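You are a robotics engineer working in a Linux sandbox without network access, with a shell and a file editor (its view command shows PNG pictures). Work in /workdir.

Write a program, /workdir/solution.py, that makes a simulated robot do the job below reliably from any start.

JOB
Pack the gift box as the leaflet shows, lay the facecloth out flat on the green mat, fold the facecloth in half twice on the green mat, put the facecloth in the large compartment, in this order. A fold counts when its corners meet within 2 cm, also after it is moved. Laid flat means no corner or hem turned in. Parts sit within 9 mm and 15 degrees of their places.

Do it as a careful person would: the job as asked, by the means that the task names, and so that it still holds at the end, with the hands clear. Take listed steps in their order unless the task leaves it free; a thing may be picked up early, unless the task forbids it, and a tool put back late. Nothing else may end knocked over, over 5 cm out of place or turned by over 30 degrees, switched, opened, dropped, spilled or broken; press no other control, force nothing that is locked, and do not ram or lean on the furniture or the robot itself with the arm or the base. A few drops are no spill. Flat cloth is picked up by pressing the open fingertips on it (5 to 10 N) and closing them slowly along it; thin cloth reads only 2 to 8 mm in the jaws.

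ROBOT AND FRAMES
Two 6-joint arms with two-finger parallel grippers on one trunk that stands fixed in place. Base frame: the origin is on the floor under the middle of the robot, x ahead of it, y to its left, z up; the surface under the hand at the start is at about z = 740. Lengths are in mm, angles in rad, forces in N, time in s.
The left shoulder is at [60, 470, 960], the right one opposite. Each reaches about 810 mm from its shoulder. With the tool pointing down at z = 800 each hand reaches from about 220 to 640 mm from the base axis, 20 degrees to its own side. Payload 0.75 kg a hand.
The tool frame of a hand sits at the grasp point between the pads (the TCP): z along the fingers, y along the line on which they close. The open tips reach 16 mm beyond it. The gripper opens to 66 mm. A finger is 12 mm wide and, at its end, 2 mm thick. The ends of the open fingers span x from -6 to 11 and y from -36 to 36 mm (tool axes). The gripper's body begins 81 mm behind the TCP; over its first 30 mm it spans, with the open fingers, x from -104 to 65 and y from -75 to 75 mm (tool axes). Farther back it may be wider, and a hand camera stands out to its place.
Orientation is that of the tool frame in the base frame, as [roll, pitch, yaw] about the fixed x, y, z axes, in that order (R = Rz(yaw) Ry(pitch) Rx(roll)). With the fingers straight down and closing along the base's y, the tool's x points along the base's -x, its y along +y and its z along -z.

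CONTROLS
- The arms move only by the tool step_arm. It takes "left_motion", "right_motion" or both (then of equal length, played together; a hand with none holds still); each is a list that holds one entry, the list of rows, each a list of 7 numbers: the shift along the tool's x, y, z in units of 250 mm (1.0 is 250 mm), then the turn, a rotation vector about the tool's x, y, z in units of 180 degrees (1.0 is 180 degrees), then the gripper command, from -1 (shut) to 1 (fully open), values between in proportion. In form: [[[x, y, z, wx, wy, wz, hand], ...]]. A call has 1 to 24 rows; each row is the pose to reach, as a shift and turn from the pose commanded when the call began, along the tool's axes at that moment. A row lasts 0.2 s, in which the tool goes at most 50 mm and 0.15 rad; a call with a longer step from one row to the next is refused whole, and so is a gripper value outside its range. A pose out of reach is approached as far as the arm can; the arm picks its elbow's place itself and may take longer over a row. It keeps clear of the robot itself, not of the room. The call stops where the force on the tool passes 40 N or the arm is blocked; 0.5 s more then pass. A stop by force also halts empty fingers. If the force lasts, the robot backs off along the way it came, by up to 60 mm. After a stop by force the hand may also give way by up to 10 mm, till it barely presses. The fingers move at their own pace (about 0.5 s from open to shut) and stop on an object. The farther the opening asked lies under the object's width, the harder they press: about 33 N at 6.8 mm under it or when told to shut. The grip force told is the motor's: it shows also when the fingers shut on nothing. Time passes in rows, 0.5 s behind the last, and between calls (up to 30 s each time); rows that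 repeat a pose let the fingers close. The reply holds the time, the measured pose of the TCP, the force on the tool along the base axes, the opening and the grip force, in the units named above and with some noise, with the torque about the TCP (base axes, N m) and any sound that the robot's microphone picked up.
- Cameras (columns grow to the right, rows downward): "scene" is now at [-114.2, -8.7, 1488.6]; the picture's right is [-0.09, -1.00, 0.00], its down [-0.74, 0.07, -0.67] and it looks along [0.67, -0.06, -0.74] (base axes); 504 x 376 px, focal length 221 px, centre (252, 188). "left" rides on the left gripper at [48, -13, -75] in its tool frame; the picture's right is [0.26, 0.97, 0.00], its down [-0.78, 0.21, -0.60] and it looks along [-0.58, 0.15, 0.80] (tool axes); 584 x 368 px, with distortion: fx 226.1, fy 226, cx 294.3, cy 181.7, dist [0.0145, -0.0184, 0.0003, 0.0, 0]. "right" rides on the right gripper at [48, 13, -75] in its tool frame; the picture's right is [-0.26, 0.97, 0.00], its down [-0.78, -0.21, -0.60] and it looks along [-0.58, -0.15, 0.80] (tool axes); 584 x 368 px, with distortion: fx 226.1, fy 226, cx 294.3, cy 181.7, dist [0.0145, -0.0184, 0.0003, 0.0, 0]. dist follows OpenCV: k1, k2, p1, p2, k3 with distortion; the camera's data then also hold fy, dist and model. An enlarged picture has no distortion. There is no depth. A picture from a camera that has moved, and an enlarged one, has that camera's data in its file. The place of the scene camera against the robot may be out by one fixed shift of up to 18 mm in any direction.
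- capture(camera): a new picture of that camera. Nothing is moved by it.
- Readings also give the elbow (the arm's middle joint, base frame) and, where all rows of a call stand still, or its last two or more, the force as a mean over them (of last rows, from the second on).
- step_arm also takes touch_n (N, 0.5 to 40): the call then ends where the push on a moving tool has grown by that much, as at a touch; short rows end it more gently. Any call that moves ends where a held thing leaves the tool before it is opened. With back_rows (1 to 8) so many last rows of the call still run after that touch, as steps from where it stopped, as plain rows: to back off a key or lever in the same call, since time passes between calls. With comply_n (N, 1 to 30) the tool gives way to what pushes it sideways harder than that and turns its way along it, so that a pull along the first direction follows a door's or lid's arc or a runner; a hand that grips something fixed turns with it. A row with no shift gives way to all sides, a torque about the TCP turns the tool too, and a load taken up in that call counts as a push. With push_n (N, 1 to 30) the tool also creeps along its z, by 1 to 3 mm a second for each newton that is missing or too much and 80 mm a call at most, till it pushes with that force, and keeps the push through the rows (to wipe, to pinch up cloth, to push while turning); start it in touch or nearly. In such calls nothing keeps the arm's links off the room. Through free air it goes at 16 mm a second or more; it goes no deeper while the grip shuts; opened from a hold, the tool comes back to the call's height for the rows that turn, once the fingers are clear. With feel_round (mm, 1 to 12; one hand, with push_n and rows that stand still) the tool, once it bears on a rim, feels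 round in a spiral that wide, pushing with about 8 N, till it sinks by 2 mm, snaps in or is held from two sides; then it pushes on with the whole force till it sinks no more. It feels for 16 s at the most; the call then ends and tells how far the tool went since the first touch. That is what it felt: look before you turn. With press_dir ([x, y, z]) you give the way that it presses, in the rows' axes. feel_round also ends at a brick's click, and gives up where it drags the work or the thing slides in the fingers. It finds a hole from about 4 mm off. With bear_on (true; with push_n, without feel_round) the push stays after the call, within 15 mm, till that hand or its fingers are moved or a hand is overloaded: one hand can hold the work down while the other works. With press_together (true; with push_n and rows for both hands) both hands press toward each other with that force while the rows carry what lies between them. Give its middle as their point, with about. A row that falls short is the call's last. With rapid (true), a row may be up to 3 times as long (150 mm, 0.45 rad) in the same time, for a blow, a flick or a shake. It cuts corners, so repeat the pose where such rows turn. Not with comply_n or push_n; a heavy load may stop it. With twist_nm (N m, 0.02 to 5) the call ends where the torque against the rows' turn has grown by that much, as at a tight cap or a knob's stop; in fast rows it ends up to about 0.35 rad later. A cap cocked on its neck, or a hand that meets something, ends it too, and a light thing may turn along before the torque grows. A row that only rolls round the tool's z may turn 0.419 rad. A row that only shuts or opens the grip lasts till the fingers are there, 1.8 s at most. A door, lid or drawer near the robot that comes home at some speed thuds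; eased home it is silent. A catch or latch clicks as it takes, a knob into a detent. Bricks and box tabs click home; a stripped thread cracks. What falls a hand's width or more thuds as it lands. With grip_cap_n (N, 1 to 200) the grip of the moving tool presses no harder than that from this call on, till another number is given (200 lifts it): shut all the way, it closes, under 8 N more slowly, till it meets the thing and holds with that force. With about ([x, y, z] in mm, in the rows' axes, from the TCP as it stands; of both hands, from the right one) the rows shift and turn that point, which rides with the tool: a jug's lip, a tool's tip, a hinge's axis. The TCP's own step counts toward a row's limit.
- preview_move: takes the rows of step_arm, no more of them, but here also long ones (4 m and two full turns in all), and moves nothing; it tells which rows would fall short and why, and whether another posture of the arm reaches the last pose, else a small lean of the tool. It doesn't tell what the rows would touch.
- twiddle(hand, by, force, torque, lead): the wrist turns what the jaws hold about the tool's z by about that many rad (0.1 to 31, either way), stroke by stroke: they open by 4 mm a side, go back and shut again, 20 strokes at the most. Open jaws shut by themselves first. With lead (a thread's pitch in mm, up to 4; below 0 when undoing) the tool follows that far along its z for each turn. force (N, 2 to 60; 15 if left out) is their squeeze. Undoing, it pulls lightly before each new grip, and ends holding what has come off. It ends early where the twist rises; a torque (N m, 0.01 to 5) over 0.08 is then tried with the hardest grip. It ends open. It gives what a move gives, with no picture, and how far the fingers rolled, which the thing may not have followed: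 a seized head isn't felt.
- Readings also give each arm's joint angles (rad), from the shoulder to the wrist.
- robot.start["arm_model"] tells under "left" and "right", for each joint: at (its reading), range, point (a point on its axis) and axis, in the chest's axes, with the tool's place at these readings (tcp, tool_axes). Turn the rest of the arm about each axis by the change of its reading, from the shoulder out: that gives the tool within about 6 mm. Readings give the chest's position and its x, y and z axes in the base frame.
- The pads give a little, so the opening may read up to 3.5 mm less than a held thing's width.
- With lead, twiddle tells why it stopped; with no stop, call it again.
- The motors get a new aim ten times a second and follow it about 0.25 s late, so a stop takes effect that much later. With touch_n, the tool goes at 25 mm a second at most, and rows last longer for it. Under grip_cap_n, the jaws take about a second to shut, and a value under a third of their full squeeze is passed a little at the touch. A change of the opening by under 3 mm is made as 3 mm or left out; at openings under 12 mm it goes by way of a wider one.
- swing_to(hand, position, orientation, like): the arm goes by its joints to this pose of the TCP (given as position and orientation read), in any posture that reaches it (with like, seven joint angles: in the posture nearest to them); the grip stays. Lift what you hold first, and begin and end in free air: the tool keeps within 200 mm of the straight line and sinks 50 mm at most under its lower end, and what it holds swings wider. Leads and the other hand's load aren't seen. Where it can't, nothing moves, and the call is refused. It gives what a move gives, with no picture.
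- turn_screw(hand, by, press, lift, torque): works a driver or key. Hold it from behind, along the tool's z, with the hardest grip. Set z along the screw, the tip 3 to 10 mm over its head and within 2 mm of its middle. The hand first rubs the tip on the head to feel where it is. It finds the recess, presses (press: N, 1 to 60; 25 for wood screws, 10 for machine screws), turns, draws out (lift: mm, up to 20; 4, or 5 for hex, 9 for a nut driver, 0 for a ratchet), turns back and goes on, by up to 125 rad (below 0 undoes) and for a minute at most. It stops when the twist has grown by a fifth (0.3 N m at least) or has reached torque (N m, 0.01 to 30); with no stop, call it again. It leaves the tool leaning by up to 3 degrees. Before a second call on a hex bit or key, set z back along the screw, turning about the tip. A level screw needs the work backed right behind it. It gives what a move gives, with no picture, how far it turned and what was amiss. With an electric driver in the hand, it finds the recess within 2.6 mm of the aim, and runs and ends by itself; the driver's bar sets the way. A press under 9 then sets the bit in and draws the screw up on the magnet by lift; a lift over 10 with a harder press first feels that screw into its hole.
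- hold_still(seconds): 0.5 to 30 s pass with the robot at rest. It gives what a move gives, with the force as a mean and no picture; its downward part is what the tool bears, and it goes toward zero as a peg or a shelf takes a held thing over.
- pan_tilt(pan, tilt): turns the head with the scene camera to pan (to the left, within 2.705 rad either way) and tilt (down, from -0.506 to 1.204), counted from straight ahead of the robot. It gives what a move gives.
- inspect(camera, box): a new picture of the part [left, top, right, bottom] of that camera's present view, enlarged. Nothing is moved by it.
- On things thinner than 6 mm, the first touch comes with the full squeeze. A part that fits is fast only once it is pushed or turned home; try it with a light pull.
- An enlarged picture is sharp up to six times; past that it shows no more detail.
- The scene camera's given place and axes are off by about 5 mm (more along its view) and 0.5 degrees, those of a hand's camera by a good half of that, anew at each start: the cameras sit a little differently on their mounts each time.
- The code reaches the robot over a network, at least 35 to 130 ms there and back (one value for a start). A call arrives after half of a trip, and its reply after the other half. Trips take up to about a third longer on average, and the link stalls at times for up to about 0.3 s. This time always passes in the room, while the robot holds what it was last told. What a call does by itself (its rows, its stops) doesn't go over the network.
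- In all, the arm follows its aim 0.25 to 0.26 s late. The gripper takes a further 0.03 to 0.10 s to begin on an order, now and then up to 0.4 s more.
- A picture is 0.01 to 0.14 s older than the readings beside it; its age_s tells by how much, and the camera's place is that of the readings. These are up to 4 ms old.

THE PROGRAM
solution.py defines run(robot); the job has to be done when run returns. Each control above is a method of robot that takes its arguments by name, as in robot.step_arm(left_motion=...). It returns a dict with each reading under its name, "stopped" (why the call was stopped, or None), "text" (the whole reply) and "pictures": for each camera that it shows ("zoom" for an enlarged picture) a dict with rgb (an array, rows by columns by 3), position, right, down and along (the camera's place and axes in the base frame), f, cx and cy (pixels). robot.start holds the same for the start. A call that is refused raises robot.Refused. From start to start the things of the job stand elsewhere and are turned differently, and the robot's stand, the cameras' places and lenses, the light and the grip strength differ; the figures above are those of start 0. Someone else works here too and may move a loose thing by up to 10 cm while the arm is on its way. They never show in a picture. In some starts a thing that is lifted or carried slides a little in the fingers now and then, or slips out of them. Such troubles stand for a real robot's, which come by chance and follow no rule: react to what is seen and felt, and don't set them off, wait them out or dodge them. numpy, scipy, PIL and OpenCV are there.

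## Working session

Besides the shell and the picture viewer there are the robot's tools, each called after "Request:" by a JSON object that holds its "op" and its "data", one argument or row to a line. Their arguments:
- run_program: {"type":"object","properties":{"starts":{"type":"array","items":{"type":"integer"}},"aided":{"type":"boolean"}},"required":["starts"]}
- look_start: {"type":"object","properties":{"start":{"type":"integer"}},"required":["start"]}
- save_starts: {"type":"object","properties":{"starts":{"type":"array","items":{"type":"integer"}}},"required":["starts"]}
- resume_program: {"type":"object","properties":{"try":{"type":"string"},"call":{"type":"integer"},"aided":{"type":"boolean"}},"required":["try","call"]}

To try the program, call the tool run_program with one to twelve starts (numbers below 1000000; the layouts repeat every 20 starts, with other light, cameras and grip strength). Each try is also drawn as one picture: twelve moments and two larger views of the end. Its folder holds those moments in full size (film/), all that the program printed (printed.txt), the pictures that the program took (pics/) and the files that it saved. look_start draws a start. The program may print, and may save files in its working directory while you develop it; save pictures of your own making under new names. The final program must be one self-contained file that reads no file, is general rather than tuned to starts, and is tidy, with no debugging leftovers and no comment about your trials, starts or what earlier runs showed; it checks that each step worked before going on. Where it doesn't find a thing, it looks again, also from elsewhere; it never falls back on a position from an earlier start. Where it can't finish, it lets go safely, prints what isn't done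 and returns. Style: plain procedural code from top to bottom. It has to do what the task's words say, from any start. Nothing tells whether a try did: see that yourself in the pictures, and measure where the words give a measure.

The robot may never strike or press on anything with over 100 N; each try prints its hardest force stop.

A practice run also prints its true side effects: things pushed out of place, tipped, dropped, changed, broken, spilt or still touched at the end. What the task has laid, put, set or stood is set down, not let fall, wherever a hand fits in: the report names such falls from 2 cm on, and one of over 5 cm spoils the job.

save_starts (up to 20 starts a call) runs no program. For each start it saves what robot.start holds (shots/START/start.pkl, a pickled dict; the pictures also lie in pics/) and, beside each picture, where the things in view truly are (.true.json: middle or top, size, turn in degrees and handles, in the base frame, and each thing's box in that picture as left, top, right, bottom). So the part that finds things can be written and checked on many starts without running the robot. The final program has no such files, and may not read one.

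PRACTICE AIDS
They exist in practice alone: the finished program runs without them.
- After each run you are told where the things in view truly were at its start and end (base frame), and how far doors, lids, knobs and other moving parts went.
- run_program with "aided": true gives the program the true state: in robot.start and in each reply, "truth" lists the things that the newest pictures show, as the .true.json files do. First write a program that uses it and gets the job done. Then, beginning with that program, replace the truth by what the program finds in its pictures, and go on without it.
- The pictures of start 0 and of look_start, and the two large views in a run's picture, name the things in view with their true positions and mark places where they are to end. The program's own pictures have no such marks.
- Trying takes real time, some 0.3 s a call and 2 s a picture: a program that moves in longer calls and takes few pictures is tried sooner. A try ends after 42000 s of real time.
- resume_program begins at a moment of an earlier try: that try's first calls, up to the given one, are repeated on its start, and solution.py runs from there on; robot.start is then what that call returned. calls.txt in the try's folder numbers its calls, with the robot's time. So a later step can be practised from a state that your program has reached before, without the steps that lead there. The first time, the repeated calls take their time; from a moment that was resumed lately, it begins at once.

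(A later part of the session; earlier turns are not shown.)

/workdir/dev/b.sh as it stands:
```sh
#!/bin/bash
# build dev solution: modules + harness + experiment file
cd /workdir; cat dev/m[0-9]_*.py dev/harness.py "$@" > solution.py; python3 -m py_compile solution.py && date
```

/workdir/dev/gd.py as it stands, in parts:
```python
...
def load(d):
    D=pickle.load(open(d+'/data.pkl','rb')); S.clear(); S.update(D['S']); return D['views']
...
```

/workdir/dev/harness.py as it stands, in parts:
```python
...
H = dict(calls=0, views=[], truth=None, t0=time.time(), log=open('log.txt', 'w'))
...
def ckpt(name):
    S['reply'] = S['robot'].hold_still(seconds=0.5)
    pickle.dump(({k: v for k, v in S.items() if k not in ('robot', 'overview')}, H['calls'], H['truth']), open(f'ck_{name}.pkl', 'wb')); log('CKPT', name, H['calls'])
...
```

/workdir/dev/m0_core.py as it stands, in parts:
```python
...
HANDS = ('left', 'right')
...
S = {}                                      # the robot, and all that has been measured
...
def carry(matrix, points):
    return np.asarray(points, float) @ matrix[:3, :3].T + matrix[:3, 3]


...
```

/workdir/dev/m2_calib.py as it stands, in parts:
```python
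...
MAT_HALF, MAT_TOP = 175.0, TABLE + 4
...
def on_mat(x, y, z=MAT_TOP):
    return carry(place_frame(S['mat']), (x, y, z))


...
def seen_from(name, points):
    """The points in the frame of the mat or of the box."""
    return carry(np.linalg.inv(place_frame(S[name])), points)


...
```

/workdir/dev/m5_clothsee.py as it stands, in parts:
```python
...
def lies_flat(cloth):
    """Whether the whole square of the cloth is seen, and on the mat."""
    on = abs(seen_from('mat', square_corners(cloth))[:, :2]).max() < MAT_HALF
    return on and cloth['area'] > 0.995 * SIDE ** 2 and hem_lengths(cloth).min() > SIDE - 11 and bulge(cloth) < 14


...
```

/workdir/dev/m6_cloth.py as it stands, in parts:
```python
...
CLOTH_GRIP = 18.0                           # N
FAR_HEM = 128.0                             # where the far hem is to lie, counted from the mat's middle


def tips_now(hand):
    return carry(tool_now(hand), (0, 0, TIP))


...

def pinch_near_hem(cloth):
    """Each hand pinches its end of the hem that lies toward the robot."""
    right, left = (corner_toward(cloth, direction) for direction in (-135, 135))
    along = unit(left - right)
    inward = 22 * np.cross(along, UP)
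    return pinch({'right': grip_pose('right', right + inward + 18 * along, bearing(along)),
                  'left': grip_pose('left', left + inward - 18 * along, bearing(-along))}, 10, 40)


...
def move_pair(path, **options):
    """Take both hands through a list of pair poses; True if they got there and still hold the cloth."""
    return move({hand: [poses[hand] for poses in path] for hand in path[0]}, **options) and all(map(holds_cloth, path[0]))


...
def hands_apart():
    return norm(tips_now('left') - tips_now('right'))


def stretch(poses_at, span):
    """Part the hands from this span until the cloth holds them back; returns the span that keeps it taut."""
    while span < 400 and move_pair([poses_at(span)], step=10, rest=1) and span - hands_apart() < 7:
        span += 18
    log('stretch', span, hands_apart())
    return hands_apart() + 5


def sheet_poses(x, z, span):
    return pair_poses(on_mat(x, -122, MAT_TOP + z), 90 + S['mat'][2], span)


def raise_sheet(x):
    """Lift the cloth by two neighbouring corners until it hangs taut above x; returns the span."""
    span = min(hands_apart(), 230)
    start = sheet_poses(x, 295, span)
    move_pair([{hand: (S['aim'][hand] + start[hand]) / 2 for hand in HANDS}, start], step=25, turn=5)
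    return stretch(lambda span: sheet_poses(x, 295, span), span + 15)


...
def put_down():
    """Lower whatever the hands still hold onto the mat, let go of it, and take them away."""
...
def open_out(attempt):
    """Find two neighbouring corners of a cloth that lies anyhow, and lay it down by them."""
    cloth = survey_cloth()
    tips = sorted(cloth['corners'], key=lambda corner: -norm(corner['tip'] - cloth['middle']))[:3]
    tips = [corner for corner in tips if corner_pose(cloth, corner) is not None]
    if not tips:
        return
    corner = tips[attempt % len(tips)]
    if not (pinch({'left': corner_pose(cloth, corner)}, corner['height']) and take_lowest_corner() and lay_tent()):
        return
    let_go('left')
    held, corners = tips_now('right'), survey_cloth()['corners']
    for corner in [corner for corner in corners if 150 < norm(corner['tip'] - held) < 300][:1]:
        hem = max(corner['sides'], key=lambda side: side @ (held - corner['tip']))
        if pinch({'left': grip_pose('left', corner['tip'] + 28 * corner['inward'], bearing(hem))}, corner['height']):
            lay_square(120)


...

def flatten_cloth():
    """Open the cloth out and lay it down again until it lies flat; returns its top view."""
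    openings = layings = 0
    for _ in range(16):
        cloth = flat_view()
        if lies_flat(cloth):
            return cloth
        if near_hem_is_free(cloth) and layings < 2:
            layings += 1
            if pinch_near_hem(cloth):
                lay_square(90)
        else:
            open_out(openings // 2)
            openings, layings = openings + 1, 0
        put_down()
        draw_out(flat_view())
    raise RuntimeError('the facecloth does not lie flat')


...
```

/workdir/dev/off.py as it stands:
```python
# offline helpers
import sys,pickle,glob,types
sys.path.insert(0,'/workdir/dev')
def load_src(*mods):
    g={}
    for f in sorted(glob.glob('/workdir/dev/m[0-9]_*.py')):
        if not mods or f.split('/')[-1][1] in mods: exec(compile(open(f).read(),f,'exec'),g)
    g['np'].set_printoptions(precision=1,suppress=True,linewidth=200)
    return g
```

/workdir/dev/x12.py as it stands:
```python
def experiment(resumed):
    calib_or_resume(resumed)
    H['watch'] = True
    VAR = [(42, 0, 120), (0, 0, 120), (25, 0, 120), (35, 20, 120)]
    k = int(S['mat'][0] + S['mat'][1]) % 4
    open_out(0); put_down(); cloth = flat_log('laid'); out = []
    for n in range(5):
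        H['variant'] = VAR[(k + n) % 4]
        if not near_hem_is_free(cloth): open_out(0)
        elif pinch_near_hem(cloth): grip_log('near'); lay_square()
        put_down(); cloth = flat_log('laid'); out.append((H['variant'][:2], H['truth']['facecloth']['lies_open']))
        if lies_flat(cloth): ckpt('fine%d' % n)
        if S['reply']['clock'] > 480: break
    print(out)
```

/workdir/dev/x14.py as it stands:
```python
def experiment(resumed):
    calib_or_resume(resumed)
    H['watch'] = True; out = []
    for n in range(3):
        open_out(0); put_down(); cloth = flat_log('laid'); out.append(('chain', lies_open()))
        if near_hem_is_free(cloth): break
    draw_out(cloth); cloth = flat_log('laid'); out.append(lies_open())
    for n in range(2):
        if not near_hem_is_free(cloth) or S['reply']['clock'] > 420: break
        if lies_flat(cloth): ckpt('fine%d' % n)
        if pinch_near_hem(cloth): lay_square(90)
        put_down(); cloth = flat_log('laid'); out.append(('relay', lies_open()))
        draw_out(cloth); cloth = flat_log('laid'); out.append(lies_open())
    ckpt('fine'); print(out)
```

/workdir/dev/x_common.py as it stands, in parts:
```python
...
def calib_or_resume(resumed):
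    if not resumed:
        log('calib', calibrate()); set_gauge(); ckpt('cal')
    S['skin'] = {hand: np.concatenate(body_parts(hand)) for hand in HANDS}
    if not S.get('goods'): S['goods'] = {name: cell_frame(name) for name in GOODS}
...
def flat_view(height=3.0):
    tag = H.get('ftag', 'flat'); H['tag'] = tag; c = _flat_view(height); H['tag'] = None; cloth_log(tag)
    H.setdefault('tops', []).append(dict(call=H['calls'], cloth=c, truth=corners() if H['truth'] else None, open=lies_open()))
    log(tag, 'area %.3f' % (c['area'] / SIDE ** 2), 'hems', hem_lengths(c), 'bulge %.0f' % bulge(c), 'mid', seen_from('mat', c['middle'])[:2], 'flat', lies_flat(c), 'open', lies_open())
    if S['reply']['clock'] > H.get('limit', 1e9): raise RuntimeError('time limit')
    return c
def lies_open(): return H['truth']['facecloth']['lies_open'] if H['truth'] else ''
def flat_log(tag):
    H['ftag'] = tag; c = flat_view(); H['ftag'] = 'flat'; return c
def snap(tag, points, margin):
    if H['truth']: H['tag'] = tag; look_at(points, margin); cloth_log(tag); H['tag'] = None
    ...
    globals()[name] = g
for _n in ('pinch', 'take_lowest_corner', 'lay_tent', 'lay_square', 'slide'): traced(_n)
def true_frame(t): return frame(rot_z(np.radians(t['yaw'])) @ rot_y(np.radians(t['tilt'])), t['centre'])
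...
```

```bash
cd /workdir; for s in 15 18 12 1; do echo == $s; grep -E "laid area|short|pressed|STOP|CLOSE|grab|CKPT" runs/033_start$s/log.txt | sed 's/step_arm //; s/; the commanded.*//; s/array//g; s/np.float64//g' | cut -c1-150 | head -24; done; python3 dev/sheet.py 033 laid 250 6
```

```text
== 15
[39 68s 66r] CKPT cal 39
[66 106s 142r] grab 2.7 17.3
[102 165s 312r] laid area 1.100 hems [285.  288.5 287.9 290.2] bulge 5 mid [-20.8   4. ] flat True open 1.0
[103 165s 313r] laid area 1.101 hems [285.2 287.7 288.5 290.2] bulge 6 mid [-20.8   4.1] flat True open 1.0
[104 166s 313r] CKPT fine0 104
[108 174s 328r] STOP stopped in row 3 (right hand): the held thing left the tool
[125 210s 427r] laid area 1.086 hems [276.6 287.8 289.  287.4] bulge 7 mid [-57.    5.5] flat False open 0.99
[128 218s 437r] pressed [([-5.4, -8.0, 3.6], (9.7)), ([-1.6, 0.8, 8.1], (4.8))]
[128 218s 437r] CLOSE right -2 [512.   58.3 761.7  50.   21.2  25.3] slide
[129 220s 446r] short {'right': ([ 4.3, -1.7, -0. ]), 'left': ([ 2.1,  4.5, -0. ])}
[129 220s 446r] CLOSE right -4 [515.4  56.9 761.7  50.   21.2  25.3] slide
[130 222s 451r] short {'right': ([-0.7,  1.5,  0. ]), 'left': ([0.8, 4.1, 0. ])}
[130 222s 451r] CLOSE right -3 [514.9  58.1 761.7  50.   21.2  25.3] slide
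[131 223s 457r] short {'right': ([-3. ,  0.6, -0. ]), 'left': ([0.8, 4.1, 0. ])}
[131 223s 457r] CLOSE right -1 [517.7  59.4 771.7  50.   21.2  25.3] slide
[136 233s 468r] laid area 1.081 hems [284.8 287.5 277.6 290.1] bulge 11 mid [-44.6   6.2] flat False open 0.98
[154 268s 556r] laid area 1.067 hems [275.7 290.4 288.8 287.8] bulge 28 mid [-49.7  10.5] flat False open 0.98
[157 276s 565r] pressed [([-2.6, -4.0, 3.1], (9.2)), ([-1.7, 1.3, 14.3], (4.4))]
[157 276s 565r] CLOSE right 4 [505.6  66.6 761.5  50.   23.1  27.6] slide
[158 278s 574r] short {'right': ([12. , -7.6,  0. ]), 'left': ([ 2.9,  6.7, -0. ])}
[158 278s 574r] CLOSE right -2 [515.2  60.5 761.5  50.   23.1  27.6] slide
[159 279s 577r] short {'right': ([ 1. , -1.7,  0. ]), 'left': ([ 2.4,  6.5, -0. ])}
[159 279s 577r] CLOSE right -4 [515.9  59.2 761.5  50.   23.1  27.6] slide
[160 281s 582r] short {'right': ([ 1., -2.,  0.]), 'left': ([1.2, 5. , 0. ])}
== 18
[39 70s 64r] CKPT cal 39
[74 122s 161r] grab 2.9 15.9
[96 155s 258r] STOP stopped in row 3 (left hand): the held thing left the tool
[113 187s 342r] laid area 1.055 hems [281.1 275.  298.  284. ] bulge 11 mid [-34.9  11. ] flat False open 0.97
[115 193s 346r] CLOSE right 3 [459.7  84.6 761.2  30.   33.8  19.5] slide
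[116 195s 350r] pressed [([-3.4, -4.9, 4.5], (10.2)), ([-0.6, 0.8, 10.8], (3.9))]
[116 195s 350r] CLOSE right 3 [466.5  84.4 761.2  30.   33.8  19.5] slide
[117 196s 356r] short {'right': ([11. , -4.9,  0. ]), 'left': ([6.3, 5.5, 0. ])}
[117 196s 356r] CLOSE right 3 [484.5  82.  761.2  30.   33.8  19.5] slide
[118 197s 360r] short {'right': ([ 5.1, -3.2,  0. ]), 'left': ([-0.1,  5.6,  0. ])}
[118 197s 360r] CLOSE right 4 [492.9  77.5 761.2  30.   33.8  19.5] slide
[119 198s 365r] short {'right': ([ 0.5, -1.6,  0. ]), 'left': ([-0.2,  5.5,  0. ])}
[124 208s 376r] laid area 1.034 hems [288.4 272.7 293.6 269.1] bulge 8 mid [-31.4  10.7] flat False open 0.95
[128 216s 395r] STOP stopped in row 3 (left hand): the held thing left the tool
[145 248s 472r] laid area 0.982 hems [287.3 254.6 288.1 258.4] bulge 8 mid [-45.1   7.4] flat False open 0.9
[148 256s 481r] pressed [([-5.3, -9.2, 3.7], (9.1)), ([-1.0, 0.9, 3.7], (4.9))]
[149 258s 487r] short {'right': ([12. , -6.7,  0. ]), 'left': ([ 0.2,  3. , -0. ])}
[149 258s 487r] CLOSE right 0 [483.9  78.5 761.7  40.   25.3  21.2] slide
[150 259s 490r] short {'right': ([ 1.9, -3.1, -0. ]), 'left': ([-0.3,  2.8,  0. ])}
[150 259s 490r] CLOSE right -1 [485.4  76.  761.7  40.   25.3  21.2] slide
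[151 260s 495r] short {'right': ([-2.6,  2.2, -0. ]), 'left': ([-0.4,  2.8,  0. ])}
[151 260s 495r] CLOSE right 5 [479.6  82.6 771.7  40.   25.3  21.2] slide
[152 261s 499r] CLOSE right 8 [479.6  82.6 783.7  40.   25.3  21.2] slide
[156 270s 508r] laid area 1.016 hems [287.4 284.  279.5 262.9] bulge 10 mid [-37.3   8.9] flat False open 0.93
== 12
[39 70s 67r] CKPT cal 39
[73 121s 178r] grab 2.6 17.9
[107 181s 342r] laid area 1.039 hems [283.1 281.  282.4 283.8] bulge 9 mid [-19.1  11.9] flat True open 0.94
[108 181s 343r] laid area 1.039 hems [283.8 280.3 282.5 283.9] bulge 8 mid [-19.1  11.9] flat True open 0.94
[109 182s 343r] CKPT fine0 109
[127 223s 453r] laid area 1.049 hems [281.8 265.5 289.7 286.2] bulge 13 mid [-54.3   7.1] flat False open 0.96
[130 231s 462r] pressed [([-3.3, -6.6, 3.2], (8.5)), ([-1.8, 0.5, 10.7], (4.4))]
[131 233s 470r] short {'right': ([11.4, -6.1,  0. ]), 'left': ([4.3, 6.3, 0. ])}
[132 234s 473r] short {'right': ([ 1.5, 11.7, -0. ]), 'left': ([1.1, 6.2, 0. ])}
[133 235s 477r] short {'right': ([-4.5,  6.2,  0. ]), 'left': ([0.5, 5.9, 0. ])}
[138 245s 487r] laid area 1.031 hems [286.  286.7 270.4 282. ] bulge 18 mid [-38.7   9.5] flat False open 0.97
[141 251s 495r] STOP stopped in row 5 (left hand): the force on the tool passed its limit at 40 N (the readings are from after the stop)
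[158 288s 599r] laid area 0.988 hems [287.9 267.2 287.6 257.9] bulge 10 mid [-43.7  10.7] flat False open 0.9
[161 296s 609r] pressed [([-1.7, -3.1, 1.7], (9.6)), ([-1.8, -1.2, 11.4], (4.3))]
[162 298s 618r] short {'right': ([ 6.7, -1.7,  0. ]), 'left': ([4.3, 6.7, 0. ])}
[163 299s 623r] short {'right': ([ 4.1, -2.9,  0. ]), 'left': ([-0.5,  6.1,  0. ])}
[164 300s 628r] short {'right': ([ 3.7, -3. ,  0. ]), 'left': ([-0.9,  5.9,  0. ])}
[169 310s 645r] laid area 1.008 hems [288.  287.7 277.6 264.3] bulge 11 mid [-36.5  11.8] flat False open 0.93
[170 311s 646r] CKPT fine 170
== 1
[39 71s 67r] CKPT cal 39
[73 121s 174r] grab 2.6 18.5
[109 182s 346r] laid area 0.994 hems [263.5 269.6 291.3 266.6] bulge 15 mid [-35.9  -1.5] flat False open 0.9
[112 190s 356r] pressed [([-8.3, -12.2, 7.3], (8.6)), ([-2.4, 0.2, 9.1], (3.8))]
[113 191s 362r] short {'right': ([12.6, -8.7,  0. ]), 'left': ([ 4.7,  6.7, -0. ])}
[113 191s 362r] CLOSE right 7 [518.2  -6.1 762.1   5.   23.9   2.1] slide
[114 193s 368r] short {'right': ([ 0.1, -3.5,  0. ]), 'left': ([ 2.1,  6.8, -0. ])}
[114 193s 368r] CLOSE right 7 [518.3  -8.9 762.1   5.   23.9   2.1] slide
[115 194s 373r] short {'right': ([-1.4,  1.4, -0. ]), 'left': ([ 1.7,  6.2, -0. ])}
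[120 204s 387r] laid area 1.016 hems [285.9 263.4 288.1 273. ] bulge 11 mid [-29.   -4.1] flat False open 0.92
[124 211s 401r] STOP stopped in row 2 (left hand): the held thing left the tool
[141 247s 523r] laid area 0.961 hems [289.3 253.5 288.8 250.4] bulge 10 mid [-45.8  10.4] flat False open 0.88
[144 255s 532r] pressed [([-5.0, -7.7, 6.7], (9.6)), ([-5.1, 1.5, 9.1], (3.9))]
[145 257s 540r] short {'right': ([ 15.3, -11.7,   0. ]), 'left': ([ 2.8,  7.3, -0. ])}
[145 257s 540r] CLOSE right 1 [538.    9.7 761.9  20.   28.2  10.3] slide
[146 258s 545r] short {'right': ([-1.2, -2.7, -0. ]), 'left': ([-0.4,  7.1, -0. ])}
[146 258s 545r] CLOSE right -1 [537.    7.5 761.9  20.   28.2  10.3] slide
[147 260s 551r] short {'right': ([-1.9,  2.7, -0. ]), 'left': ([-2.2, -2.3, -0. ])}
[152 269s 561r] laid area 1.038 hems [287.  278.4 278.6 289. ] bulge 14 mid [-32.3  10.3] flat False open 0.94
[155 276s 578r] STOP stopped in row 4 (left hand): the held thing left the tool
[172 308s 690r] laid area 1.031 hems [288.8 254.9 288.8 288. ] bulge 13 mid [-49.5   9.1] flat False open 0.96
[175 316s 700r] pressed [([-0.6, -0.1, 1.7], (11.1)), ([-4.4, 1.9, 6.9], (4.0))]
[176 318s 709r] short {'right': ([12.5, -6.7,  0. ]), 'left': ([ 2.2,  6. , -0. ])}
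[176 318s 709r] CLOSE right 6 [532.4  15.1 761.9  20.   28.2  10.3] slide
(1500, 744)
```

View /workdir/v/a.png

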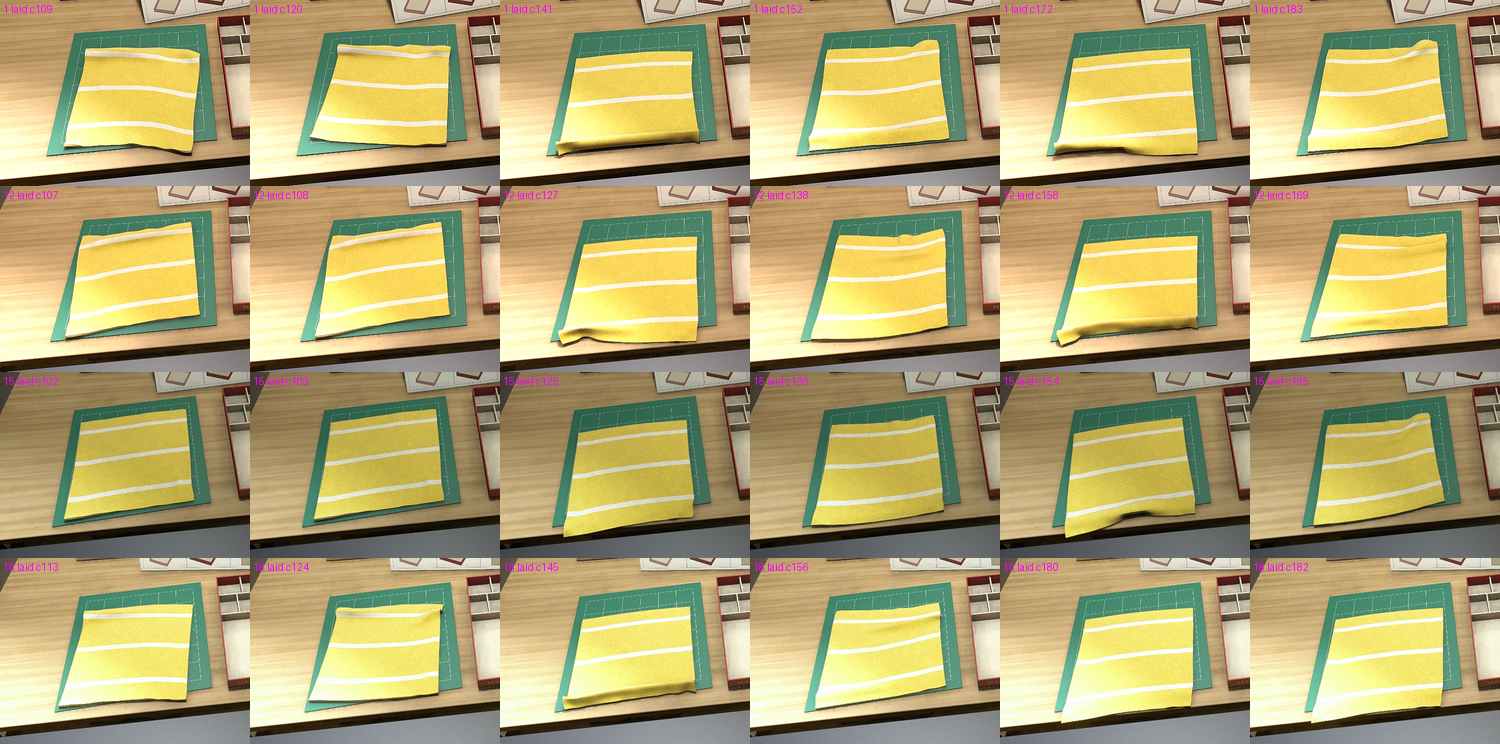

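```bash
cd /workdir; cat > dev/t31.py <<'EOF'
from gd import *
for d in sorted(glob.glob('/workdir/runs/%s_start*'%sys.argv[1])):
    for v in load(d):
        if v['tag'] in sys.argv[2].split(','):
            S['mat']=v['mat']; c=seen_from('mat',v['truth']['facecloth']['own_corners'])-(0,0,MAT_TOP); c=c[np.lexsort((c[:,1],c[:,2]>100))]
            print(d[-2:],v['tag'],v['call'],c.round().astype(int).tolist(),[(seen_from('mat',carry(v['tools'][h],(0,0,16)))-(0,0,MAT_TOP)).round().astype(int).tolist() for h in ('right','left')] if v['tag']=='sheet' else v['truth']['facecloth']['lies_open'])
EOF
cd dev; python3 t31.py 033 sheet; cd ..; python3 dev/sheet.py 033 sheet 250 -6
```

```text
t1 sheet 103 [[44, -133, 63], [106, 127, 23], [110, -143, 296], [118, 140, 285]] [[119, -119, 290], [117, 121, 288]]
t1 sheet 135 [[78, -131, 44], [84, 153, 40], [84, -132, 259], [80, 149, 273]] [[85, -119, 285], [89, 133, 286]]
t1 sheet 166 [[79, -117, 27], [87, 168, 46], [89, -134, 276], [89, 149, 281]] [[89, -117, 285], [91, 130, 288]]
12 sheet 101 [[138, -119, 17], [171, 132, 31], [133, -130, 273], [121, 137, 276]] [[116, -118, 287], [117, 121, 284]]
12 sheet 121 [[83, -128, 40], [104, 157, 42], [85, -118, 265], [79, 147, 273]] [[85, -117, 285], [87, 133, 287]]
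12 sheet 152 [[77, -137, 46], [89, 149, 36], [92, -125, 260], [83, 151, 273]] [[88, -119, 283], [88, 134, 284]]
15 sheet 96 [[138, -131, 43], [138, 143, 22], [108, -136, 292], [123, 143, 279]] [[115, -117, 290], [118, 125, 286]]
15 sheet 119 [[64, -125, 38], [90, 149, 35], [81, -121, 265], [89, 146, 281]] [[85, -116, 285], [88, 129, 284]]
15 sheet 148 [[69, -118, 30], [99, 165, 44], [84, -133, 275], [90, 148, 284]] [[84, -115, 289], [89, 132, 289]]
18 sheet 107 [[70, -128, 52], [116, 144, 19], [124, -129, 278], [123, 160, 283]] [[116, -118, 290], [118, 142, 284]]
18 sheet 139 [[78, -143, 48], [88, 142, 38], [91, -129, 260], [83, 148, 275]] [[87, -120, 286], [89, 133, 285]]
18 sheet 174 [[77, -151, 58], [83, 137, 35], [86, -122, 272], [87, 150, 281]] [[83, -117, 295], [88, 135, 283]]
(1500, 372)
```

View /workdir/v/a.png

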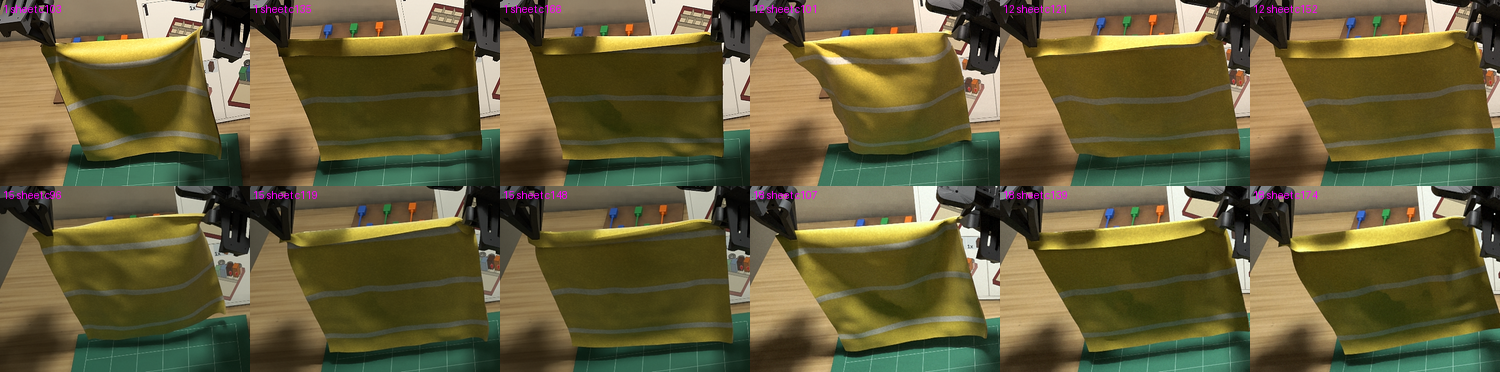

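```bash
cd /workdir; cp dev/m6_cloth.py dev/m6_cloth.033.bak
cat > dev/ed.py <<'EOF'
import re
class F:
    def __init__(s,p): s.p='/workdir/dev/'+p; s.t=open(s.p).read()
    def sub(s,name,new):
        m=re.search(r'^def %s\(.*?(?=^def |^# ---|^[A-Z_]+ =|\Z)'%name,s.t,re.S|re.M); assert m,name
        s.t=s.t[:m.start()]+(new.strip('\n')+'\n\n\n' if new.strip() else '')+s.t[m.end():]; return s
    def rep(s,a,b):
        assert a in s.t,a; s.t=s.t.replace(a,b); return s
    def save(s): open(s.p,'w').write(s.t.rstrip('\n')+'\n')
EOF
cd dev; python3 - <<'EOF'
from ed import F
f=F('m6_cloth.py')
f.sub('raise_sheet','')
f.sub('lay_square','''
def lay_square():
    """Stretch the cloth between two neighbouring corners, and drag it down flat toward the robot."""
    span = min(hands_apart(), 230)
    start = sheet_poses(0, 305, span)
    move_pair([{hand: (S['aim'][hand] + start[hand]) / 2 for hand in HANDS}, start], step=25, turn=5)
    span = stretch(lambda span: sheet_poses(0, 305, span), span + 15)
    if move_pair([sheet_poses(135, 300, span)], step=20, rest=4):
        snap('sheet', [tips_now('left'), tips_now('right'), on_mat(130, 0)], 60)  #D
        move_pair([sheet_poses(x, z, span) for x, z in ((132, 286), (118, 268), (72, 238), (-36, 136), (-128, 38), (-146, 15))], step=18)
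''')
f.rep('lay_square(120)','lay_square()')
f.sub('pinch_near_hem','').sub('draw_out','').sub('slide','')
f.sub('flatten_cloth','''
def flatten_cloth():
    """Open the cloth out and lay it down again until it lies flat; returns its top view."""
    for attempt in range(12):
        open_out(attempt // 2)
        put_down()
        cloth = flat_view()
        if lies_flat(cloth):
            return cloth
    raise RuntimeError('the facecloth does not lie flat')
''')
f.rep("FAR_HEM = 128.0                             # where the far hem is to lie, counted from the mat's middle\n","")
f.save()
F('x_common.py').rep(", 'slide')",")").save()
EOF
cd ..; cat > dev/x15.py <<'EOF'
def experiment(resumed):
    calib_or_resume(resumed)
    H['watch'] = True; out = []
    for n in range(4):
        open_out(0); put_down(); cloth = flat_log('laid'); out.append(lies_open())
        if lies_open() > 0.975: ckpt('fine%d' % n)
        if S['reply']['clock'] > 360: break
    print(out)
EOF
dev/b.sh dev/x_common.py dev/x15.py
```

```text
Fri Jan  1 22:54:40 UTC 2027
```

Request:
{"op": "run_program", "data": {
  "starts": [5,7,9,19],
  "aided": true
}}

```text
start 5: the program ran to its end; ended at 408 s after 242 calls; force stops 1, the hardest at 45 N; side effects: none; picture: runs/034_start5/film.png
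truly, at the start (base frame, mm): gift box middle [451.0, -125.0, 760.0], turned -90.0 degrees; squid can middle [551.0, -303.0, 790.0], turned -120.0 degrees; meat loaf can middle [308.0, -327.0, 790.0], turned 1.0 degrees; bean can middle [451.0, -303.0, 790.0], turned -40.0 degrees; soap pack middle [407.0, -479.0, 784.0], turned -112.0 degrees; candle pack middle [321.0, -411.0, 801.0], turned -161.0 degrees; coffee pack middle [580.0, -393.0, 791.0], turned -88.0 degrees; biscuit pack middle [429.0, -384.0, 796.0], turned -68.0 degrees; facecloth middle [417.0, 147.0, 767.0], its own corners [[412.0, 219.0, 760.0], [452.0, 153.0, 746.0], [485.0, 192.0, 764.0], [286.0, 95.0, 751.0]], 22% lying open; green mat top [441.0, 228.0, 744.0], turned -93.0 degrees; large compartment top [384.0, -125.0, 743.0], turned -90.0 degrees; gift goods board middle [451.0, -345.0, 743.0], turned -90.0 degrees; green mat middle [441.0, 228.0, 742.0], turned -93.0 degrees
truly, at the end (base frame, mm): gift box middle [451.0, -125.0, 760.0], turned -90.0 degrees; squid can middle [551.0, -303.0, 790.0], turned -120.0 degrees; meat loaf can middle [308.0, -327.0, 790.0], turned 1.0 degrees; bean can middle [451.0, -303.0, 790.0], turned -40.0 degrees; soap pack middle [407.0, -479.0, 784.0], turned -112.0 degrees; candle pack middle [321.0, -411.0, 801.0], turned -161.0 degrees; coffee pack middle [580.0, -393.0, 791.0], turned -88.0 degrees; biscuit pack middle [429.0, -384.0, 796.0], turned -68.0 degrees; facecloth middle [385.0, 233.0, 747.0], its own corners [[471.0, 76.0, 747.0], [211.0, 130.0, 735.0], [275.0, 396.0, 754.0], [558.0, 342.0, 749.0]], 97% lying open; green mat top [441.0, 228.0, 744.0], turned -93.0 degrees; large compartment top [384.0, -125.0, 743.0], turned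 -90.0 degrees
[0.28, 1.0, 0.97]

start 7: the program ran to its end; ended at 451 s after 275 calls; force stops 0; side effects: none; picture: runs/034_start7/film.png
truly, at the start (base frame, mm): gift box middle [501.0, -175.0, 760.0], turned -90.0 degrees; squid can middle [601.0, -353.0, 790.0], turned -120.0 degrees; meat loaf can middle [550.0, -527.0, 784.0], turned -126.0 degrees; bean can middle [396.0, -334.0, 790.0], turned -123.0 degrees; soap pack middle [439.0, -534.0, 784.0], turned 107.0 degrees; candle pack middle [391.0, -433.0, 801.0], turned 25.0 degrees; coffee pack middle [573.0, -441.0, 791.0], turned -72.0 degrees; biscuit pack middle [479.0, -389.0, 796.0], turned -159.0 degrees; facecloth middle [500.0, 152.0, 766.0], its own corners [[490.0, 221.0, 760.0], [535.0, 159.0, 746.0], [559.0, 206.0, 756.0], [373.0, 95.0, 753.0]], 23% lying open; green mat top [498.0, 136.0, 744.0], turned -91.0 degrees; large compartment top [434.0, -175.0, 743.0], turned -90.0 degrees; green mat middle [498.0, 136.0, 742.0], turned -91.0 degrees; gift goods board middle [501.0, -395.0, 743.0], turned -90.0 degrees
truly, at the end (base frame, mm): gift box middle [501.0, -175.0, 760.0], turned -90.0 degrees; squid can middle [601.0, -353.0, 790.0], turned -120.0 degrees; meat loaf can middle [550.0, -527.0, 784.0], turned -126.0 degrees; bean can middle [396.0, -334.0, 790.0], turned -123.0 degrees; soap pack middle [439.0, -534.0, 784.0], turned 107.0 degrees; candle pack middle [391.0, -433.0, 801.0], turned 25.0 degrees; coffee pack middle [573.0, -441.0, 791.0], turned -72.0 degrees; biscuit pack middle [479.0, -389.0, 796.0], turned -159.0 degrees; facecloth middle [448.0, 145.0, 747.0], its own corners [[288.0, 19.0, 742.0], [322.0, 298.0, 757.0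], [607.0, 273.0, 751.0], [567.0, -11.0, 747.0]], 99% lying open; green mat top [498.0, 136.0, 744.0], turned -91.0 degrees; large compartment top [434.0, -175.0, 743.0], turned -90.0 degrees
[1.0, 0.99, 0.99]

start 9: the program ran to its end; ended at 316 s after 208 calls; force stops 0; side effects: none; picture: runs/034_start9/film.png
truly, at the start (base frame, mm): gift box middle [401.0, -175.0, 760.0], turned -90.0 degrees; squid can middle [501.0, -353.0, 790.0], turned -120.0 degrees; meat loaf can middle [272.0, -325.0, 790.0], turned -175.0 degrees; bean can middle [386.0, -380.0, 790.0], turned -20.0 degrees; soap pack middle [437.0, -535.0, 784.0], turned 8.0 degrees; candle pack middle [353.0, -514.0, 795.0], turned -172.0 degrees; coffee pack middle [530.0, -443.0, 791.0], turned -88.0 degrees; biscuit pack middle [262.0, -558.0, 759.0], turned -95.0 degrees; facecloth middle [463.0, 122.0, 767.0], its own corners [[446.0, 191.0, 763.0], [494.0, 133.0, 746.0], [527.0, 173.0, 762.0], [343.0, 57.0, 753.0]], 22% lying open; green mat top [390.0, 136.0, 744.0], turned -91.0 degrees; large compartment top [334.0, -175.0, 743.0], turned -90.0 degrees; gift goods board middle [401.0, -395.0, 743.0], turned -90.0 degrees; green mat middle [390.0, 136.0, 742.0], turned -91.0 degrees; gift leaflet middle [729.0, -71.0, 873.0], turned -100.0 degrees
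truly, at the end (base frame, mm): gift box middle [401.0, -175.0, 760.0], turned -90.0 degrees; squid can middle [501.0, -353.0, 790.0], turned -120.0 degrees; meat loaf can middle [272.0, -325.0, 790.0], turned -175.0 degrees; bean can middle [386.0, -380.0, 790.0], turned -20.0 degrees; soap pack middle [437.0, -535.0, 784.0], turned 8.0 degrees; candle pack middle [353.0, -514.0, 795.0], turned -172.0 degrees; coffee pack middle [530.0, -443.0, 791.0], turned -88.0 degrees; biscuit pack middle [262.0, -558.0, 759.0], turned -95.0 degrees; facecloth middle [337.0, 140.0, 747.0], its own corners [[209.0, 297.0, 750.0], [174.0, 23.0, 743.0], [450.0, -22.0, 747.0], [495.0, 263.0, 747.0]], 98% lying open; green mat top [390.0, 136.0, 744.0], turned -91.0 degrees; large compartment top [334.0, -175.0, 743.0], turned -90.0 degrees; gift goods board middle [401.0, -395.0, 743.0], turned -90.0 degrees
[0.98, 0.98, 0.98, 0.98]

start 19: the program ran to its end; ended at 462 s after 271 calls; force stops 0; side effects: none; picture: runs/034_start19/film.png
truly, at the start (base frame, mm): gift box middle [451.0, -125.0, 760.0], turned -90.0 degrees; squid can middle [551.0, -303.0, 790.0], turned -120.0 degrees; meat loaf can middle [381.0, -377.0, 790.0], turned 14.0 degrees; bean can middle [467.0, -277.0, 790.0], turned -75.0 degrees; soap pack middle [494.0, -393.0, 790.0], turned -87.0 degrees; candle pack middle [424.0, -472.0, 795.0], turned 88.0 degrees; coffee pack middle [580.0, -393.0, 791.0], turned -88.0 degrees; biscuit pack middle [332.0, -453.0, 790.0], turned 94.0 degrees; facecloth middle [400.0, 197.0, 767.0], its own corners [[379.0, 273.0, 769.0], [454.0, 222.0, 747.0], [450.0, 249.0, 747.0], [295.0, 114.0, 748.0]], 24% lying open; green mat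 top [444.0, 184.0, 744.0], turned -88.0 degrees; large compartment top [384.0, -125.0, 743.0], turned -90.0 degrees; green mat middle [444.0, 184.0, 742.0], turned -88.0 degrees; gift goods board middle [451.0, -345.0, 743.0], turned -90.0 degrees
truly, at the end (base frame, mm): gift box middle [451.0, -125.0, 760.0], turned -90.0 degrees; squid can middle [551.0, -303.0, 790.0], turned -120.0 degrees; meat loaf can middle [381.0, -377.0, 790.0], turned 14.0 degrees; bean can middle [467.0, -277.0, 790.0], turned -75.0 degrees; soap pack middle [494.0, -393.0, 790.0], turned -87.0 degrees; candle pack middle [424.0, -472.0, 795.0], turned 88.0 degrees; coffee pack middle [580.0, -393.0, 791.0], turned -88.0 degrees; biscuit pack middle [332.0, -453.0, 790.0], turned 94.0 degrees; facecloth middle [416.0, 208.0, 747.0], its own corners [[257.0, 332.0, 754.0], [541.0, 366.0, 747.0], [568.0, 80.0, 753.0], [283.0, 55.0, 751.0]], 100% lying open; green mat top [444.0, 184.0, 744.0], turned -88.0 degrees; large compartment top [384.0, -125.0, 743.0], turned -90.0 degrees
[1.0, 0.84, 1.0]
```

```bash
cd /workdir; for s in 5 7 9 19; do echo == $s; grep -E "laid area|STOP|CLOSE|grab|CKPT|-> False|stretch" runs/034_start$s/log.txt | sed 's/step_arm //; s/; the commanded.*//; s/array//g; s/np.float64//g; s/stopped in//' | cut -c1-140 | head -30; done; cd dev; python3 t31.py 034 sheet,laid; cd ..; python3 dev/sheet.py 034 'laid|sheet' 190 8
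```

```text
== 5
[39 69s 54r] CKPT cal 39
[72 124s 265r] grab 2.2 20.4
[73 124s 280r] STOP  row 11 (right hand): the held thing left the tool
[76 132s 300r] stretch 340.31521033845866 342.11078169509204
[77 134s 309r] lay_tent -> False {'left': (2.5, 17.5, [231, 295, 222, 21]), 'right': (0.0, 24.9, [419, 287, 463, 367])}
[85 155s 384r] laid area 0.320 hems [132.3 206.1  93.3 190.9] bulge 34 mid [-0.8 37.8] flat False open 0.28
[96 166s 405r] STOP  row 3 (left hand): the force on the tool passed its limit at 45 N (the readings are from after the stop)
[128 217s 587r] grab 2.5 19.4
[130 223s 603r] stretch 406.07605820146443 385.38512388482
[153 261s 726r] stretch 288.1754310711266 273.12253540320654
[162 280s 768r] laid area 1.072 hems [282.2 275.2 286.4 290.3] bulge 8 mid [-49.1  16.6] flat False open 1.0
[163 282s 769r] CKPT fine1 163
[176 302s 806r] STOP  row 3 (left hand): the held thing left the tool
[196 333s 882r] grab 2.8 19.7
[201 341s 903r] stretch 400.1194608720124 380.56561930416666
[217 363s 974r] STOP  row 2 (left hand): the held thing left the tool
[224 376s 1018r] STOP  row 3 (left hand): the held thing left the tool
[233 389s 1051r] stretch 275.7543335270126 256.4100479140075
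[242 408s 1087r] laid area 1.046 hems [281.3 286.3 274.7 277.8] bulge 11 mid [-51.2   4.1] flat False open 0.97
== 7
[39 71s 54r] CKPT cal 39
[74 127s 241r] grab 2.5 19.1
[78 134s 276r] stretch 409.28647636183933 390.79103366539124
[93 155s 394r] STOP  row 2 (left hand): the held thing left the tool
[102 173s 482r] stretch 261.51837877377443 246.1268853290193
[111 191s 539r] laid area 1.090 hems [286.9 282.3 288.4 290.7] bulge 7 mid [-19.7   8.9] flat True open 1.0
[112 192s 540r] CKPT fine0 112
[125 213s 594r] STOP  row 3 (left hand): the held thing left the tool
[161 269s 724r] grab 2.5 19.0
[166 278s 750r] stretch 413.84227961723036 390.6144167560863
[189 314s 856r] stretch 257.077133720906 246.20453210598802
[198 332s 896r] laid area 1.080 hems [281.1 283.7 288.1 290.7] bulge 7 mid [-19.4   4. ] flat True open 0.99
[199 333s 897r] CKPT fine1 199
[240 392s 1009r] grab 4.0 19.4
[242 397s 1023r] stretch 407.0102884744374 385.3170430902166
[265 431s 1130r] stretch 275.71705093714183 256.59588751625955
[274 450s 1168r] laid area 1.067 hems [286.  283.7 288.1 283.1] bulge 10 mid [-46.3   9.2] flat False open 0.99
[275 451s 1168r] CKPT fine2 275
== 9
[39 70s 54r] CKPT cal 39
[73 126s 264r] grab 1.9 17.9
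[78 135s 306r] stretch 413.0083809319629 394.9697632448239
[99 168s 476r] STOP  row 2 (left hand): the held thing left the tool
[107 181s 535r] stretch 263 252.4789708486555
[116 200s 595r] laid area 0.983 hems [277.1 280.  288.5 238.6] bulge 10 mid [-39.3   5.3] flat False open 0.98
[117 201s 596r] CKPT fine0 117
[144 233s 618r] pinch -> False {}
[146 238s 622r] laid area 0.983 hems [275.4 279.1 288.4 240.2] bulge 10 mid [-39.4   5.3] flat False open 0.98
[147 239s 623r] CKPT fine1 147
[173 270s 645r] pinch -> False {}
[176 276s 650r] laid area 0.983 hems [275.2 279.8 288.6 239.7] bulge 10 mid [-39.3   5.3] flat False open 0.98
[177 278s 650r] CKPT fine2 177
[205 310s 673r] pinch -> False {}
[207 315s 676r] laid area 0.983 hems [276.9 279.1 288.4 238.5] bulge 10 mid [-39.3   5.3] flat False open 0.98
[208 316s 677r] CKPT fine3 208
== 19
[39 71s 55r] CKPT cal 39
[74 130s 254r] grab 2.0 17.8
[77 136s 285r] stretch 413.6606319501331 395.0304175519573
[101 176s 480r] stretch 297.5007874091221 284.5093784052242
[110 195s 537r] laid area 1.059 hems [285.3 258.6 286.4 287.7] bulge 17 mid [-46.1  31. ] flat False open 1.0
[111 196s 538r] CKPT fine0 111
[146 254s 715r] grab 2.4 17.5
[151 264s 742r] stretch 414.78525025145757 393.4083089374507
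[174 299s 848r] stretch 270.6587821287243 258.54662455507827
[183 318s 888r] laid area 0.930 hems [272.4 232.2 287.9 251.3] bulge 21 mid [-30.9  15.8] flat False open 0.84
[216 368s 990r] grab 0.0 25.4
[235 396s 1047r] grab 2.7 16.9
[239 403s 1069r] stretch 403.7087783785724 381.613612910822
[261 442s 1184r] stretch 263 255.36966597322046
[270 461s 1218r] laid area 1.083 hems [280.4 277.8 285.4 295.2] bulge 7 mid [-24.4  24.6] flat False open 1.0
[271 462s 1218r] CKPT fine2 271
19 sheet 103 [[164, -102, 50], [158, 182, 53], [113, -129, 315], [145, 147, 293]] [[130, -120, 298], [130, 158, 300]]
19 laid 110 [[-189, -116, -1], [94, -103, 3], [-197, 161, 12], [85, 184, 3]] 1.0
19 sheet 176 [[171, -121, 66], [137, 160, 54], [110, -122, 332], [140, 156, 284]] [[131, -119, 306], [132, 134, 301]]
19 laid 183 [[88, -125, 10], [-120, -116, 21], [-130, 160, 39], [83, 162, 6]] 0.84
19 sheet 263 [[174, -102, 32], [151, 175, 38], [131, -127, 290], [137, 153, 295]] [[126, -116, 300], [133, 135, 301]]
19 laid 270 [[-165, -124, 7], [121, -108, 9], [-182, 154, 10], [102, 179, 3]] 1.0
t5 laid 85 [[85, 4, 23], [-18, 24, 2], [51, 52, 9], [-109, 117, 3]] 0.28
t5 sheet 155 [[120, -134, 72], [133, 148, 49], [111, -122, 330], [137, 160, 292]] [[127, -118, 307], [133, 148, 298]]
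t5 laid 162 [[78, -132, 3], [-206, -110, -5], [101, 153, 3], [-186, 167, 8]] 1.0
t5 sheet 235 [[143, -148, 92], [157, 123, 35], [136, -133, 293], [143, 152, 296]] [[131, -117, 308], [134, 135, 299]]
t5 laid 242 [[37, -151, 3], [-225, -108, -9], [112, 119, 5], [-173, 160, 10]] 0.97
t7 sheet 104 [[126, -121, 30], [121, 154, 35], [137, -137, 287], [136, 141, 298]] [[132, -118, 297], [133, 121, 300]]
t7 laid 111 [[-159, -141, 4], [127, -128, 3], [-174, 142, 12], [109, 159, 3]] 1.0
t7 sheet 191 [[165, -140, 50], [153, 146, 42], [147, -125, 306], [136, 142, 299]] [[129, -113, 314], [134, 124, 301]]
t7 laid 198 [[-163, -138, 7], [122, -138, 7], [-174, 142, 7], [113, 149, 4]] 0.99
t7 sheet 267 [[171, -141, 83], [163, 134, 40], [121, -125, 312], [144, 146, 299]] [[126, -113, 309], [134, 136, 303]]
t7 laid 274 [[72, -146, 3], [-208, -121, -2], [106, 139, 7], [-179, 159, 13]] 0.99
t9 sheet 109 [[158, -151, 80], [166, 131, 42], [121, -139, 312], [136, 151, 301]] [[132, -117, 298], [134, 131, 301]]
t9 laid 116 [[64, -156, 3], [-213, -119, -1], [102, 130, 3], [-185, 156, 6]] 0.98
t9 laid 146 [[64, -156, 3], [-213, -119, -1], [102, 130, 3], [-185, 156, 6]] 0.98
t9 laid 176 [[64, -156, 3], [-213, -119, -1], [102, 130, 3], [-185, 156, 6]] 0.98
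t9 laid 207 [[64, -156, 3], [-213, -119, -1], [102, 130, 3], [-185, 156, 6]] 0.98
(1520, 564)
```

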